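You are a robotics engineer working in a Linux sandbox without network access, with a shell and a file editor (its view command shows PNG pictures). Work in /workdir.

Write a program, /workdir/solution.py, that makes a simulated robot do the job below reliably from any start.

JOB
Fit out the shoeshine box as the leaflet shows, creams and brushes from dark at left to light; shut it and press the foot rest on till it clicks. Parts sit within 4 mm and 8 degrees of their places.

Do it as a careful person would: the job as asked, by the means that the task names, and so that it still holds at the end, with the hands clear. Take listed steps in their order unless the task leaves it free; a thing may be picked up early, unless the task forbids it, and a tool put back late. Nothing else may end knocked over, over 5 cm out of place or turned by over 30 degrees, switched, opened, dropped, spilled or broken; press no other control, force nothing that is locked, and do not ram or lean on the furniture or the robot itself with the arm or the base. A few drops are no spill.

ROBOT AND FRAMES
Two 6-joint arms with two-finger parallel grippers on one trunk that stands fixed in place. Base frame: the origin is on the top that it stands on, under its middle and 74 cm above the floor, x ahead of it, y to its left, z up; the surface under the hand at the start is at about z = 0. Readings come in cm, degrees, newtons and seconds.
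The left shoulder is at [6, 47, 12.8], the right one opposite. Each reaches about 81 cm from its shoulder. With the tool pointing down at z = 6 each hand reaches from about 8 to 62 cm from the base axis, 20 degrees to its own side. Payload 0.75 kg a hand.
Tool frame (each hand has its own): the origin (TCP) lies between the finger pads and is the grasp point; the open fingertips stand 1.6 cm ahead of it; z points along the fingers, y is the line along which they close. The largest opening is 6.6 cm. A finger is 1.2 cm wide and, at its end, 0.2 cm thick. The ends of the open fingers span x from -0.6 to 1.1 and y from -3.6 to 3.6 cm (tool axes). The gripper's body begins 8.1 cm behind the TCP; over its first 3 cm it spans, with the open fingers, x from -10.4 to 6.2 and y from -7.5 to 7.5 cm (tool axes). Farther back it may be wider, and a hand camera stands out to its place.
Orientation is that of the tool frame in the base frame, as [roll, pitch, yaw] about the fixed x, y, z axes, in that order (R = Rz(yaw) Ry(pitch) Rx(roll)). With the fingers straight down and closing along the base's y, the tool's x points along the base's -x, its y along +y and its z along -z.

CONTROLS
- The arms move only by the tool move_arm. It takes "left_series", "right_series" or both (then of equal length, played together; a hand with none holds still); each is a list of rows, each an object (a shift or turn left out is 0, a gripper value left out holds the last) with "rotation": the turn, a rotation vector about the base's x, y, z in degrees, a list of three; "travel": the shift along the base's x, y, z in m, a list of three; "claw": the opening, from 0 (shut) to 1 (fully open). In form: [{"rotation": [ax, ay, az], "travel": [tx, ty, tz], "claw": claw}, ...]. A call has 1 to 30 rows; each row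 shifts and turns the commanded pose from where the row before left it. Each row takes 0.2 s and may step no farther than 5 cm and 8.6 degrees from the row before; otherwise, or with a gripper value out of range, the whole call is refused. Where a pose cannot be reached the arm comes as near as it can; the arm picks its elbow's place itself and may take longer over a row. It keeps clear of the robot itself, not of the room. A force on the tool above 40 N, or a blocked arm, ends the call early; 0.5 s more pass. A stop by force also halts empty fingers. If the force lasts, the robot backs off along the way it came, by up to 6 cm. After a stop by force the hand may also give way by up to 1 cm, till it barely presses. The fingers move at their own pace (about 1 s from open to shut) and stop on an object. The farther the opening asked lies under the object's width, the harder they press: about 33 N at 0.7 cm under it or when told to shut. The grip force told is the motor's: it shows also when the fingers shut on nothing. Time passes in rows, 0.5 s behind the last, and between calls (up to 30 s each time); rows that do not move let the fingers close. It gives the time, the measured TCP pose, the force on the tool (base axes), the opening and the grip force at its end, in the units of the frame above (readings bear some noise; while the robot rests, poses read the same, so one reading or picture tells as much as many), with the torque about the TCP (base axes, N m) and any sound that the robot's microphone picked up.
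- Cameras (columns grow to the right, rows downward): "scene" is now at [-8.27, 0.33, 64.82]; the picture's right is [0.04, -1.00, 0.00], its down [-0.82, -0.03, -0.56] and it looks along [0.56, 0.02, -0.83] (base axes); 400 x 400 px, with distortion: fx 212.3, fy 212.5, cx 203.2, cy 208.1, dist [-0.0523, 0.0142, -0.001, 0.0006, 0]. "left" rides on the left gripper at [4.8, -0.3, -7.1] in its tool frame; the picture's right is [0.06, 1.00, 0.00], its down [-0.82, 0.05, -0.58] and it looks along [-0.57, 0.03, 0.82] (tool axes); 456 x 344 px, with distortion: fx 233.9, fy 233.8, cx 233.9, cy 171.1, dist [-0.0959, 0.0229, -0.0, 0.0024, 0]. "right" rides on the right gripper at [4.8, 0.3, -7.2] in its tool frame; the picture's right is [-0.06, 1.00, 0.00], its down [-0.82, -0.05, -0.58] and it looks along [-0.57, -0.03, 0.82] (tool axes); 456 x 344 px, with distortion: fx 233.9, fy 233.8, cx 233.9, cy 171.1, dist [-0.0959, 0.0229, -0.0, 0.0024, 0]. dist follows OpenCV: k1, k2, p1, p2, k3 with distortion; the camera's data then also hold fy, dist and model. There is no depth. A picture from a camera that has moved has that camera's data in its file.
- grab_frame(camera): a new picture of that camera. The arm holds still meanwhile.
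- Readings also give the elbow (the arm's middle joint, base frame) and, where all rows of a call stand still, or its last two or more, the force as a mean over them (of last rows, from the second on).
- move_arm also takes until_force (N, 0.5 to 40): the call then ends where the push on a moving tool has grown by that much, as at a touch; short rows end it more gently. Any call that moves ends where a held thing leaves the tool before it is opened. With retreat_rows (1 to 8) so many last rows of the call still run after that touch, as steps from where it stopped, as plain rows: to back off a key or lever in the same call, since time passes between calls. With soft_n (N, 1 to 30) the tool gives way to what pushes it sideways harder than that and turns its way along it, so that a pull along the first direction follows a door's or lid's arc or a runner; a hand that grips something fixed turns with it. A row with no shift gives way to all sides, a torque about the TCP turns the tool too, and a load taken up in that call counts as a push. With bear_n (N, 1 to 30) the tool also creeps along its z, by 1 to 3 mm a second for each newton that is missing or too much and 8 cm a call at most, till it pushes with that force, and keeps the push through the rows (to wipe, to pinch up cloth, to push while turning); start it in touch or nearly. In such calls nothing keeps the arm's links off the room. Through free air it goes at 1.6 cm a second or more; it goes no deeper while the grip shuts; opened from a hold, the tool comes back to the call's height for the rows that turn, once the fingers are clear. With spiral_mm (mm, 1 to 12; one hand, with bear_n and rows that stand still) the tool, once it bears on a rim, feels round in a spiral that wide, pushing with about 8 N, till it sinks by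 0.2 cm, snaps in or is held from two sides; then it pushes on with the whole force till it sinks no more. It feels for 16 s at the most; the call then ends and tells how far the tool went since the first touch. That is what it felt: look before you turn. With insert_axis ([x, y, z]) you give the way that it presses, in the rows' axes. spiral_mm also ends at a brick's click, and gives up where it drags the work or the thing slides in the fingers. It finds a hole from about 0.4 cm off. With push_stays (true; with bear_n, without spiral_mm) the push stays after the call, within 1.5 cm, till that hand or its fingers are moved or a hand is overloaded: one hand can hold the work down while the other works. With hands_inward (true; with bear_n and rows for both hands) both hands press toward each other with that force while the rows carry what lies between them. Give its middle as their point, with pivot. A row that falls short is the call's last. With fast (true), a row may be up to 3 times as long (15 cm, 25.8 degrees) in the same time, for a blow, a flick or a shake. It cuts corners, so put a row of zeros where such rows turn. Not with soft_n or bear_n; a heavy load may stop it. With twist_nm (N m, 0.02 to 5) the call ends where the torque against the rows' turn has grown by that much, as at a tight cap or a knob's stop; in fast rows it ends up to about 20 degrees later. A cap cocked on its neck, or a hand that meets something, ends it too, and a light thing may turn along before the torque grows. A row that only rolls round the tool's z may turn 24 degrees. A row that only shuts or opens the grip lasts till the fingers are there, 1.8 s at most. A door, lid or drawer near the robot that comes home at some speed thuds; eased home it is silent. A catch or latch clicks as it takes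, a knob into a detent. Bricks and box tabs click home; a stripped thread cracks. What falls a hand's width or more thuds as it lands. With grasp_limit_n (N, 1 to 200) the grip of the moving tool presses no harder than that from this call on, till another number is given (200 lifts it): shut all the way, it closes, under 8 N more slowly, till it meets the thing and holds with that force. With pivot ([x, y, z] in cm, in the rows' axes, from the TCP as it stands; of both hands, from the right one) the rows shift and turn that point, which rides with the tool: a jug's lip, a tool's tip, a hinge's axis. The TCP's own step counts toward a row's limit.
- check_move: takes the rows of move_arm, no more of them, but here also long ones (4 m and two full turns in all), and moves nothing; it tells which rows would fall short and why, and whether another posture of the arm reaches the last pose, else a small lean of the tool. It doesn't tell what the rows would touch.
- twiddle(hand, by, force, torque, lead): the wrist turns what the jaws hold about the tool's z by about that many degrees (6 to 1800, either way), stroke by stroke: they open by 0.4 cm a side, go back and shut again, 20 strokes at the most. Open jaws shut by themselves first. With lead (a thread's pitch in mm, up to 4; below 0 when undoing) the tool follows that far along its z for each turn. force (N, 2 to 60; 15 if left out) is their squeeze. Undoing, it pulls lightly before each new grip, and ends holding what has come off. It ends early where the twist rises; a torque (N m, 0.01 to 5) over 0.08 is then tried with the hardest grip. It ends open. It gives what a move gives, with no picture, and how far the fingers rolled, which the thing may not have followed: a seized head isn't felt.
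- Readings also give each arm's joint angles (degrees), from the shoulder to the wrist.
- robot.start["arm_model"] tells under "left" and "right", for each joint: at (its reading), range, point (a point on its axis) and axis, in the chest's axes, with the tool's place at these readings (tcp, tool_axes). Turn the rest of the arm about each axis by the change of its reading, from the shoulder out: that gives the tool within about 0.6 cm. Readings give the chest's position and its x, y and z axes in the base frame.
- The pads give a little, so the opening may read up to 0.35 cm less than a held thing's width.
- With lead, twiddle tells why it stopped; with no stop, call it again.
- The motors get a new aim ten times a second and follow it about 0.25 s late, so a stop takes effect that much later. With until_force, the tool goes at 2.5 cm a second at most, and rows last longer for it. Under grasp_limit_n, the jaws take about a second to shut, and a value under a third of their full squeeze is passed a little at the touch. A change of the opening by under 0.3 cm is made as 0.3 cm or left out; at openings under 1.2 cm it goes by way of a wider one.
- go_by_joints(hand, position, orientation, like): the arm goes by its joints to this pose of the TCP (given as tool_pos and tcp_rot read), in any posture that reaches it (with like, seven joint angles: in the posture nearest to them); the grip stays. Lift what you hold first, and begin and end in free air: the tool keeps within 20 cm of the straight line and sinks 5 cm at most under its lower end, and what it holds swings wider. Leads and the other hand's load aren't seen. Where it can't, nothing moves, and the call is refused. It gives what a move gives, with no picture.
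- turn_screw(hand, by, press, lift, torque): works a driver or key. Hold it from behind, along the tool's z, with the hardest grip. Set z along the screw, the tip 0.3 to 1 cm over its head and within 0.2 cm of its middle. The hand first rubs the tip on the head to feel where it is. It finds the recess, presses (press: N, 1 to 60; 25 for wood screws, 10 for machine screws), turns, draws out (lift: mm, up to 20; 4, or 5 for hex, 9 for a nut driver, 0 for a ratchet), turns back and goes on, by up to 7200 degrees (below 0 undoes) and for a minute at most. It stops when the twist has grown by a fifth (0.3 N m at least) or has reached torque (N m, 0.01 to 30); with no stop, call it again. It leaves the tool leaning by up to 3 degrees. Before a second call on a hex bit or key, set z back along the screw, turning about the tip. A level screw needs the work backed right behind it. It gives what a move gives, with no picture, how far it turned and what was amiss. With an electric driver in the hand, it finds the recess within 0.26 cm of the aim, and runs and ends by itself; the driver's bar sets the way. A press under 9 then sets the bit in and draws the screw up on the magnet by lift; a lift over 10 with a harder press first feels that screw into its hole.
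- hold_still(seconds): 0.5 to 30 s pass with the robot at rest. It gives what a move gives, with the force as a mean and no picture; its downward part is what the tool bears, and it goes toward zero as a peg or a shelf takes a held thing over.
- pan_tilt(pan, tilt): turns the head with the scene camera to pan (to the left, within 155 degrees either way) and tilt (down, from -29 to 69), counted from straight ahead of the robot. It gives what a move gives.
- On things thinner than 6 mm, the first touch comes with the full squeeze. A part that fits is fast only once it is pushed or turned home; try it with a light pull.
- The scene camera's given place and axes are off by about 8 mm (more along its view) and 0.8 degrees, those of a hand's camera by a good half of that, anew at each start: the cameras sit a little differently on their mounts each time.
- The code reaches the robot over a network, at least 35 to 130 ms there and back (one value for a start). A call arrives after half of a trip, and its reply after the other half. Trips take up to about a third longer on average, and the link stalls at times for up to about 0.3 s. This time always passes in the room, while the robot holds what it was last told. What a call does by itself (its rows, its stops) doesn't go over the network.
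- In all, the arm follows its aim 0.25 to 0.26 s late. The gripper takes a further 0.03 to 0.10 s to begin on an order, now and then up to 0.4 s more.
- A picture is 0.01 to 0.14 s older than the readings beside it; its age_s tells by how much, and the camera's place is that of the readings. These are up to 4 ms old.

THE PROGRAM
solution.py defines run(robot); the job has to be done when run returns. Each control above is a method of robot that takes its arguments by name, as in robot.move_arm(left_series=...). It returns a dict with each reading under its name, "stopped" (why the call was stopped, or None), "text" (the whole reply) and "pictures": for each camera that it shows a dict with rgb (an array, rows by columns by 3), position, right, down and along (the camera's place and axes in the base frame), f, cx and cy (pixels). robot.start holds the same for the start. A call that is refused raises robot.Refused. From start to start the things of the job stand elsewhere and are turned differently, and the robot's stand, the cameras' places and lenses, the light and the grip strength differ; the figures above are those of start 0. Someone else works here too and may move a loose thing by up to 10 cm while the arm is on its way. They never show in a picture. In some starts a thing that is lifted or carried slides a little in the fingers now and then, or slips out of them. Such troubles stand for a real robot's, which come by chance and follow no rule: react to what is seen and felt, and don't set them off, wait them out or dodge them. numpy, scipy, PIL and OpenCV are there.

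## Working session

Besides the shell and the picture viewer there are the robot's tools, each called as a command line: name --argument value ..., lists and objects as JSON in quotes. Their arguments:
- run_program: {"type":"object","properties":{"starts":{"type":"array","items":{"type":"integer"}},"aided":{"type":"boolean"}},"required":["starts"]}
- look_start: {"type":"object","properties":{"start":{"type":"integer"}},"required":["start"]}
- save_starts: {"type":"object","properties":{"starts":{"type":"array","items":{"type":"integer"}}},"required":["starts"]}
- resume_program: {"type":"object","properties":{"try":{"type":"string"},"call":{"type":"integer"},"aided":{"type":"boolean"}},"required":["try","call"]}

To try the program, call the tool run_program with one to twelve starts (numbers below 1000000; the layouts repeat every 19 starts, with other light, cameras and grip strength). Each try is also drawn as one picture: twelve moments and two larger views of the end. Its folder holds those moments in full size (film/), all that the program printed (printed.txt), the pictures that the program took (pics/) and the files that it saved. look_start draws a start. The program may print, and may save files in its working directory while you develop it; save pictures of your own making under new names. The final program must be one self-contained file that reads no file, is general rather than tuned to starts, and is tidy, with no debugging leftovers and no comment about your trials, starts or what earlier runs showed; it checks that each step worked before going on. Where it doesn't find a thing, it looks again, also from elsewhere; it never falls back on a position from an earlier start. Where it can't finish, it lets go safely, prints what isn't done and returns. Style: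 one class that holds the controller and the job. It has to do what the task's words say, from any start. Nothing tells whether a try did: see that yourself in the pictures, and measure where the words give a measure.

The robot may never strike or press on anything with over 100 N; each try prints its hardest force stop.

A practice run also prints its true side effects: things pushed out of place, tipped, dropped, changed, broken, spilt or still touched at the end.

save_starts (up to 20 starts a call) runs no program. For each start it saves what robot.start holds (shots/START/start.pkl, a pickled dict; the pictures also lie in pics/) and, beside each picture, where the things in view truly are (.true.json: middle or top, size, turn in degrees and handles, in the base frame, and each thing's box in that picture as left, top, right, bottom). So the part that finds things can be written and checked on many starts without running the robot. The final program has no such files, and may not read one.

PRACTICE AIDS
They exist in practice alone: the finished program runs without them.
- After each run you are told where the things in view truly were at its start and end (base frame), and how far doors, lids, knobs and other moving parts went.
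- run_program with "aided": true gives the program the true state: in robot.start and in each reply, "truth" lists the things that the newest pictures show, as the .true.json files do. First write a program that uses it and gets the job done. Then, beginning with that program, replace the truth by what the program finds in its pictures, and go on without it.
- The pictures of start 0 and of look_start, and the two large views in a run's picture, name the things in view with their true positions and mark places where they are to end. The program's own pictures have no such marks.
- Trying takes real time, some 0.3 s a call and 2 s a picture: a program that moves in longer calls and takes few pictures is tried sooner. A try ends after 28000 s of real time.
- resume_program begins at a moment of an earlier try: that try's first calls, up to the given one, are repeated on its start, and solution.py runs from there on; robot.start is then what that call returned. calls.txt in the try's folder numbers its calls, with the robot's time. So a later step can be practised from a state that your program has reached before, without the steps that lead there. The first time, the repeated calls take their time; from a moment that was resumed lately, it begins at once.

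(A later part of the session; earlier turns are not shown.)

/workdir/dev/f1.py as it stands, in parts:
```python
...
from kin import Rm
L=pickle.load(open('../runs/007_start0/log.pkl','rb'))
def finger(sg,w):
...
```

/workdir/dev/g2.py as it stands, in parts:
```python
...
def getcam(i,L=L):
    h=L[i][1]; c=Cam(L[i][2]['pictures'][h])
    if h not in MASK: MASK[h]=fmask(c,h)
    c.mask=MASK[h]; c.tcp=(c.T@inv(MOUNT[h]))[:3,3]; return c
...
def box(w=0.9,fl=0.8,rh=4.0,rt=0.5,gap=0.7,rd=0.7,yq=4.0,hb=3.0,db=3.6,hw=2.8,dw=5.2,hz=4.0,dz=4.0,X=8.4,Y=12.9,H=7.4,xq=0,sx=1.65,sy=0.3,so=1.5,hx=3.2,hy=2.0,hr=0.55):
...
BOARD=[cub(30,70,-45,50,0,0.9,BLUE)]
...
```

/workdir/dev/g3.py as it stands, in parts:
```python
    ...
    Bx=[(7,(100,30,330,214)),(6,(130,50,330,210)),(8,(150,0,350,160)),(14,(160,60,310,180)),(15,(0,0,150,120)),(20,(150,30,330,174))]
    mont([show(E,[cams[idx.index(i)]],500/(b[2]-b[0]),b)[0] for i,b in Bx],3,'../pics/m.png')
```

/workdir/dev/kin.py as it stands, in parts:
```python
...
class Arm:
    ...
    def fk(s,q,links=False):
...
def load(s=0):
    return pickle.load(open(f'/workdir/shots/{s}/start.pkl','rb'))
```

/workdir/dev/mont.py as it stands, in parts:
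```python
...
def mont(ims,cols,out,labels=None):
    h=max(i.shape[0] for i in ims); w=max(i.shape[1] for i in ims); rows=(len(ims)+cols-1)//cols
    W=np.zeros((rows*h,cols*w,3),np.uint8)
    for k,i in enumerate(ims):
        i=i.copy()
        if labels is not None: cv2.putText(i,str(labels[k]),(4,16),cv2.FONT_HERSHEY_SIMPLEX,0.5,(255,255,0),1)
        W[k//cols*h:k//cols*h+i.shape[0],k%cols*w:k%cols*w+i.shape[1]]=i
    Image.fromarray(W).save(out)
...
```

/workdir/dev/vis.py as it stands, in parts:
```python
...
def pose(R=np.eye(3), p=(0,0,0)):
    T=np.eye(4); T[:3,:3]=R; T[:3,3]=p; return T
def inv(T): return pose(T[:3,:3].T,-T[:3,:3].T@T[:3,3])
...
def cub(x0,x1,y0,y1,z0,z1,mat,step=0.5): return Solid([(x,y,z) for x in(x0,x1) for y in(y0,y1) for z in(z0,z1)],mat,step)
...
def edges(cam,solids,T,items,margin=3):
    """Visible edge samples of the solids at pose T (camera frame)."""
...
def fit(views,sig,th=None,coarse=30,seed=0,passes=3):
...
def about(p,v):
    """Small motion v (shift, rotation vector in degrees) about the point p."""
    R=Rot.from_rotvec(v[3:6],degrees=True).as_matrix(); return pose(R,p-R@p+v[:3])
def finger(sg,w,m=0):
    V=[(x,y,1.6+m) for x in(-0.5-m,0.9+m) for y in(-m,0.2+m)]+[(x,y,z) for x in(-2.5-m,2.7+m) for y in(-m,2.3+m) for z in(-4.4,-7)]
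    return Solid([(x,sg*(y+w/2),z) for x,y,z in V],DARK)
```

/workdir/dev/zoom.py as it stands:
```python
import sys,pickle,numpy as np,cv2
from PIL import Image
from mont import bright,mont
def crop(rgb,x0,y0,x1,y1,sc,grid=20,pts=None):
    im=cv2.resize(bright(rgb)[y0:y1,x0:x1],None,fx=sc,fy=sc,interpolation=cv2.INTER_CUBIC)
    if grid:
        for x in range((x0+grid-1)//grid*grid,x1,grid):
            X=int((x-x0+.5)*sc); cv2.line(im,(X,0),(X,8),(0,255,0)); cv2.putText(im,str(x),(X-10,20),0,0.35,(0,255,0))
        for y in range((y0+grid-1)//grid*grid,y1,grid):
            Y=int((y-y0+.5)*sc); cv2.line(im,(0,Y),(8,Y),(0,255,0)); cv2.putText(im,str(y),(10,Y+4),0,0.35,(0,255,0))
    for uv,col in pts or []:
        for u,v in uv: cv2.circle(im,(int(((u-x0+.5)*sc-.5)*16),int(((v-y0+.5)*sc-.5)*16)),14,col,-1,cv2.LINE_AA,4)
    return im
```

View /workdir/pics/m.png

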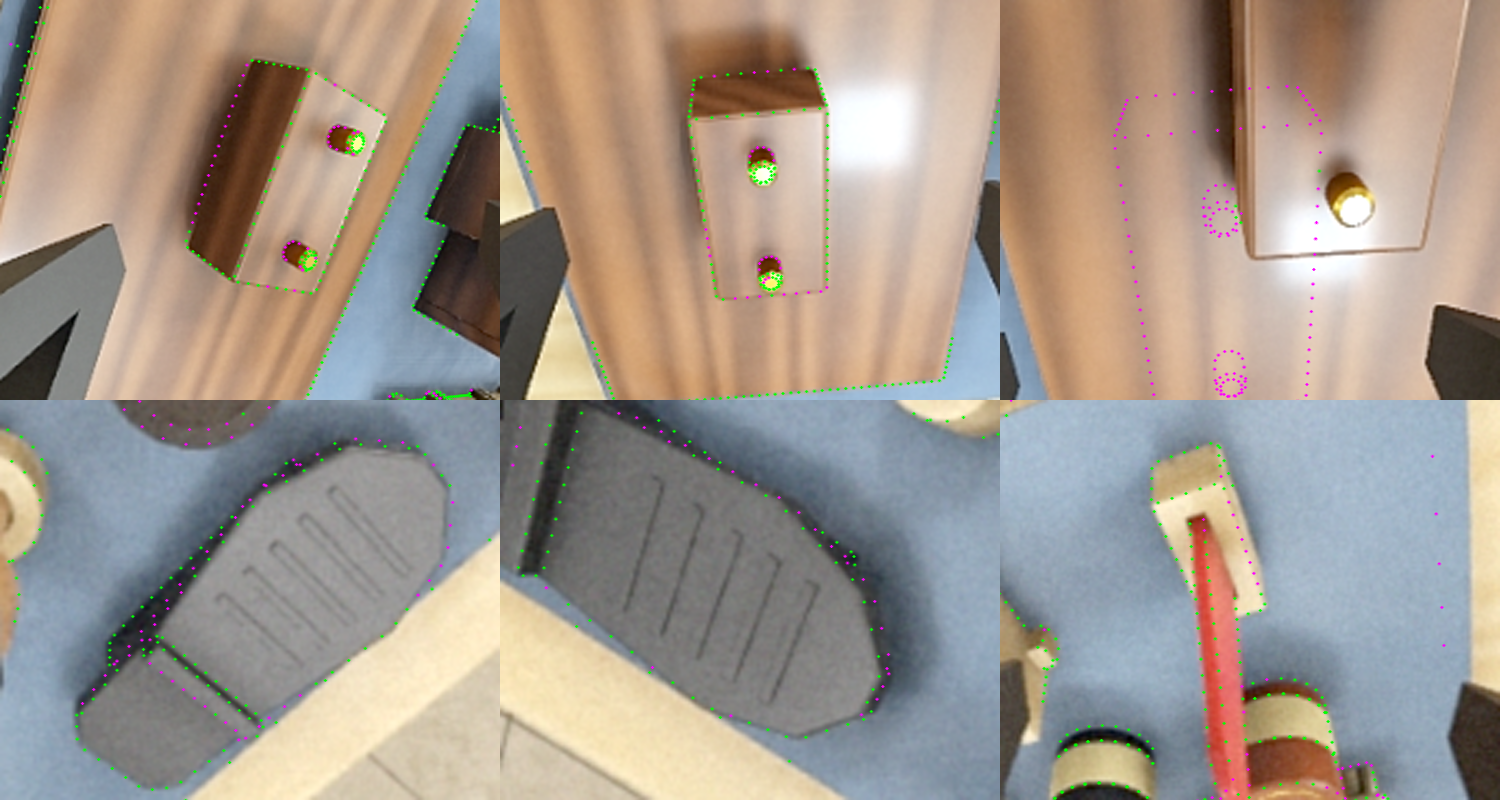

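```bash
cd /workdir
cd dev; cat > f2.py <<'E'
from g2 import *
from kin import Arm
L7=pickle.load(open('../runs/007_start0/log.pkl','rb'))
A=Arm(load(0),'right')
Q={0:([42.5, 20.4, 0.0, 78.3, 11.3, 47.4, 121.9],6.6),1:([42.5, 20.4, 0.0, 78.9, 12.5, 46.5, 76.0],6.6),2:([42.4, 20.4, 0.0, 79.2, 14.0, 46.5, 29.5],6.6),3:([42.2, 20.6, 0.0, 78.6, 15.1, 48.0, -16.2],6.6),4:([42.2, 21.1, 0.0, 77.5, 14.7, 49.6, -60.9],6.6),10:([42.0, 21.2, 0.0, 77.2, 14.8, 49.6, -61.2],0),11:([42.0, 21.3, 0.0, 77.7, 15.1, 48.2, -17.1],0),12:([42.0, 21.2, 0.0, 78.5, 14.4, 46.8, 28.7],0)}
S=box(dz=3,dw=5.5,so=1.95,hx=3.2)
c=getcam(0,L7)
th,q,sd,E=fit([(c,lambda th:[(S,inv(about(c.tcp,th)@c.T)@Tb,1)])],[.5,.5,.5,1,1,1],[0,0,0,2,-2,-.7]); print(th,q)
Tc=about(c.tcp,th)@c.T
ims=[]
for i in [0,1,2,3,4,11]:
    c=getcam(i,L7); p,R=A.fk(Q[i][0]); w=Q[i][1]
    T0=inv(Tc)@about(p,np.array([.15,.25,-.35,.9,.9,-1.7]))@pose(R,p)
    F=[finger(1,w),finger(-1,w)]
    t,q,sd,E=fit([(c,lambda th:[(F,T0@about(np.zeros(3),th),1)])],[.3,.3,.3,.5,.5,.5],coarse=12); T=T0@about(np.zeros(3),t); print(t,q)
    X=[cub(-2,2,-7.5,7.5,-10.3,-8.1,3)]; Y=[cub(-10.4,-6,-2.3,2.3,-12,-8.1,3)]; Z=[cub(3.5,6.2,-1.5,1.5,-9,-6.5,3)]
    ims.append(crop(c.rgb,160,40,360,240,3,0,[(edges(c,s,T,[(s,T)])['uv'],col) for s,col in[(F,(0,255,0)),(X,(255,0,0)),(Y,(0,255,255)),(Z,(255,255,0))]]))
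mont(ims,3,'../pics/m.png')
E
python3 f2.py
```

```text
[ 0.29 -0.23 -0.55  1.85 -1.53  0.21] 0.7442113061306997
[ 0.48  0.67 -0.6   0.13 -0.06 -0.03] 0.39945627673718653
[-0.34  0.09 -0.54  0.1   0.08  0.22] 0.4266114586537084
[-0.28 -0.04 -0.8  -0.36  0.13 -0.21] 0.39841885612429956
[ 0.17  0.21 -0.54  0.16 -0.03  0.02] 0.27759187697409976
[-0.46 -0.73 -0.68 -0.28  0.08  0.31] 0.37489668210036947
[-0.44 -0.23 -0.35  0.04  0.12  0.03] 0.3941199646557315
```

View /workdir/pics/m.png

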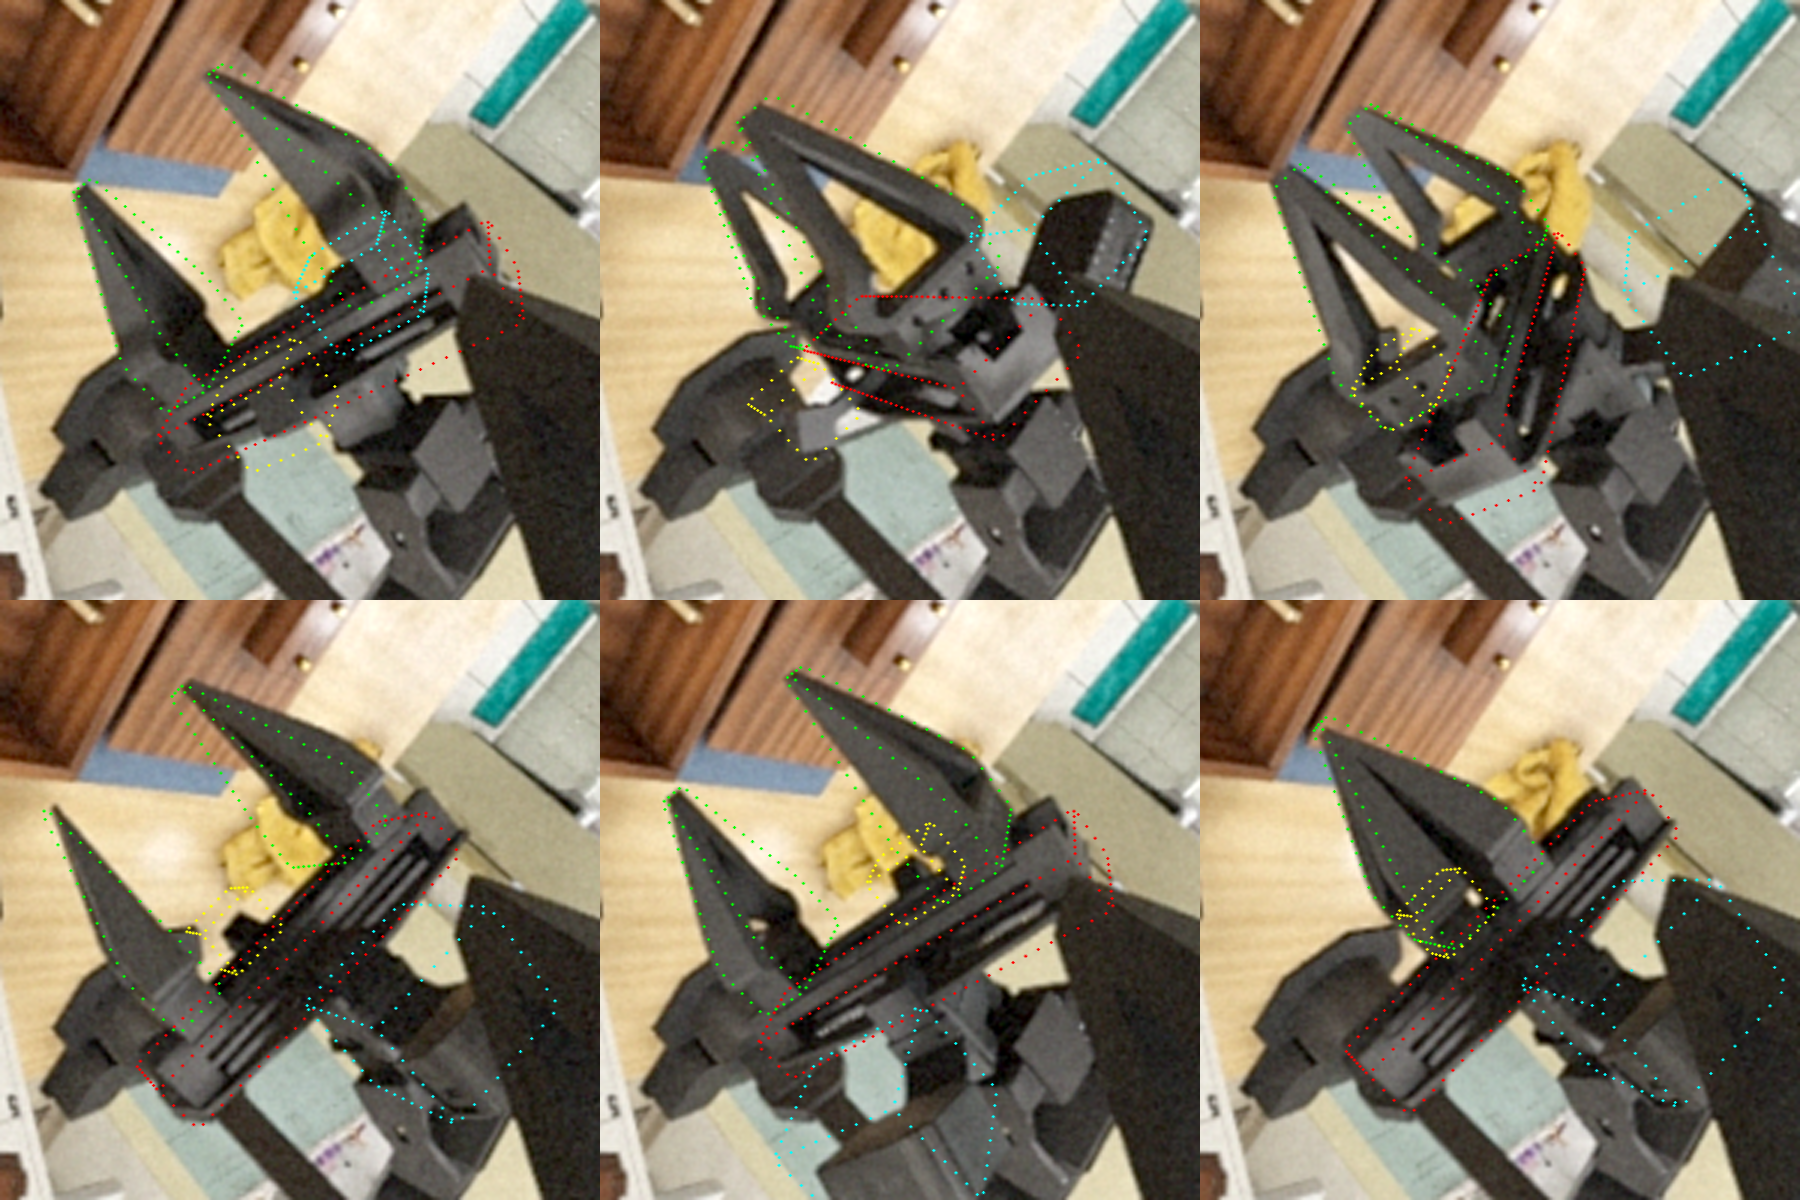

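```bash
cd /workdir; ls -la . dev runs shots | head -100
```

```text
.:
total 44
drwxr-xr-x  7 agent agent 4096 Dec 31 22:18 .
drwxr-xr-x 22 root  root  4096 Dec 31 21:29 ..
drwxr-xr-x  2 agent agent 4096 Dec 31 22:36 dev
drwxr-xr-x  2 agent agent 4096 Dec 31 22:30 pics
drwxr-xr-x  8 agent agent 4096 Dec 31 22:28 runs
drwxr-xr-x 21 agent agent 4096 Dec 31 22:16 shots
-rw-r--r--  1 agent agent 4844 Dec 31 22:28 solution.py
drwxr-xr-x  3 agent agent 4096 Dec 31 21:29 start0

dev:
total 100
drwxr-xr-x 2 agent agent 4096 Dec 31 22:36 .
drwxr-xr-x 7 agent agent 4096 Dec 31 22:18 ..
-rw-r--r-- 1 agent agent 1186 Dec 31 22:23 V.txt
-rw-r--r-- 1 agent agent 1118 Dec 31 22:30 f1.py
-rw-r--r-- 1 agent agent 1328 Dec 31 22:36 f2.py
-rw-r--r-- 1 agent agent 1006 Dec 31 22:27 g1.py
-rw-r--r-- 1 agent agent 3421 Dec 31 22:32 g2.py
-rw-r--r-- 1 agent agent 3093 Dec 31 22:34 g3.pkl
-rw-r--r-- 1 agent agent 5259 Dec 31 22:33 g3.py
-rw-r--r-- 1 agent agent 3459 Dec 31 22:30 head.py
-rw-r--r-- 1 agent agent  468 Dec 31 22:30 j1.py
-rw-r--r-- 1 agent agent 1754 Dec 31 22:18 kin.py
-rw-r--r-- 1 agent agent  899 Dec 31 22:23 mont.py
-rw-r--r-- 1 agent agent 1313 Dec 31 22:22 rect.py
-rw-r--r-- 1 agent agent  567 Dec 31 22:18 t1.py
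-rw-r--r-- 1 agent agent  663 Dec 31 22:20 v2.py
-rw-r--r-- 1 agent agent 1036 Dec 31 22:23 v3.py
-rw-r--r-- 1 agent agent  356 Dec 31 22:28 v4.py
-rw-r--r-- 1 agent agent 1754 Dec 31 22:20 view.py
-rw-r--r-- 1 agent agent 9204 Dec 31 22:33 vis.py
-rw-r--r-- 1 agent agent  345 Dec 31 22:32 z1.py
-rw-r--r-- 1 agent agent  744 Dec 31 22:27 zoom.py

runs:
total 32
drwxr-xr-x 8 agent agent 4096 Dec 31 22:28 .
drwxr-xr-x 7 agent agent 4096 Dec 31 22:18 ..
drwxr-xr-x 3 agent agent 4096 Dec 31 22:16 002_start1
drwxr-xr-x 4 agent agent 4096 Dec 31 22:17 003_start0
drwxr-xr-x 4 agent agent 4096 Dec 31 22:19 004_start0
drwxr-xr-x 4 agent agent 4096 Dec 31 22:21 005_start0
drwxr-xr-x 4 agent agent 4096 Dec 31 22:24 006_start0
drwxr-xr-x 4 agent agent 4096 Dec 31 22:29 007_start0

shots:
total 84
drwxr-xr-x 21 agent agent 4096 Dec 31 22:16 .
drwxr-xr-x  7 agent agent 4096 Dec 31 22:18 ..
drwxr-xr-x  3 agent agent 4096 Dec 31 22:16 0
drwxr-xr-x  3 agent agent 4096 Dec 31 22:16 1
drwxr-xr-x  3 agent agent 4096 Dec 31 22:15 10
drwxr-xr-x  3 agent agent 4096 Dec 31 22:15 11
drwxr-xr-x  3 agent agent 4096 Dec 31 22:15 12
drwxr-xr-x  3 agent agent 4096 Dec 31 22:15 13
drwxr-xr-x  3 agent agent 4096 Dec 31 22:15 14
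drwxr-xr-x  3 agent agent 4096 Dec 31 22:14 15
drwxr-xr-x  3 agent agent 4096 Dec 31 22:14 16
drwxr-xr-x  3 agent agent 4096 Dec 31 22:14 17
drwxr-xr-x  3 agent agent 4096 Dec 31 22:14 18
drwxr-xr-x  3 agent agent 4096 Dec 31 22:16 2
drwxr-xr-x  3 agent agent 4096 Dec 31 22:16 3
drwxr-xr-x  3 agent agent 4096 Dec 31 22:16 4
drwxr-xr-x  3 agent agent 4096 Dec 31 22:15 5
drwxr-xr-x  3 agent agent 4096 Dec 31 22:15 6
drwxr-xr-x  3 agent agent 4096 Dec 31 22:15 7
drwxr-xr-x  3 agent agent 4096 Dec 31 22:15 8
drwxr-xr-x  3 agent agent 4096 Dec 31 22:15 9
```

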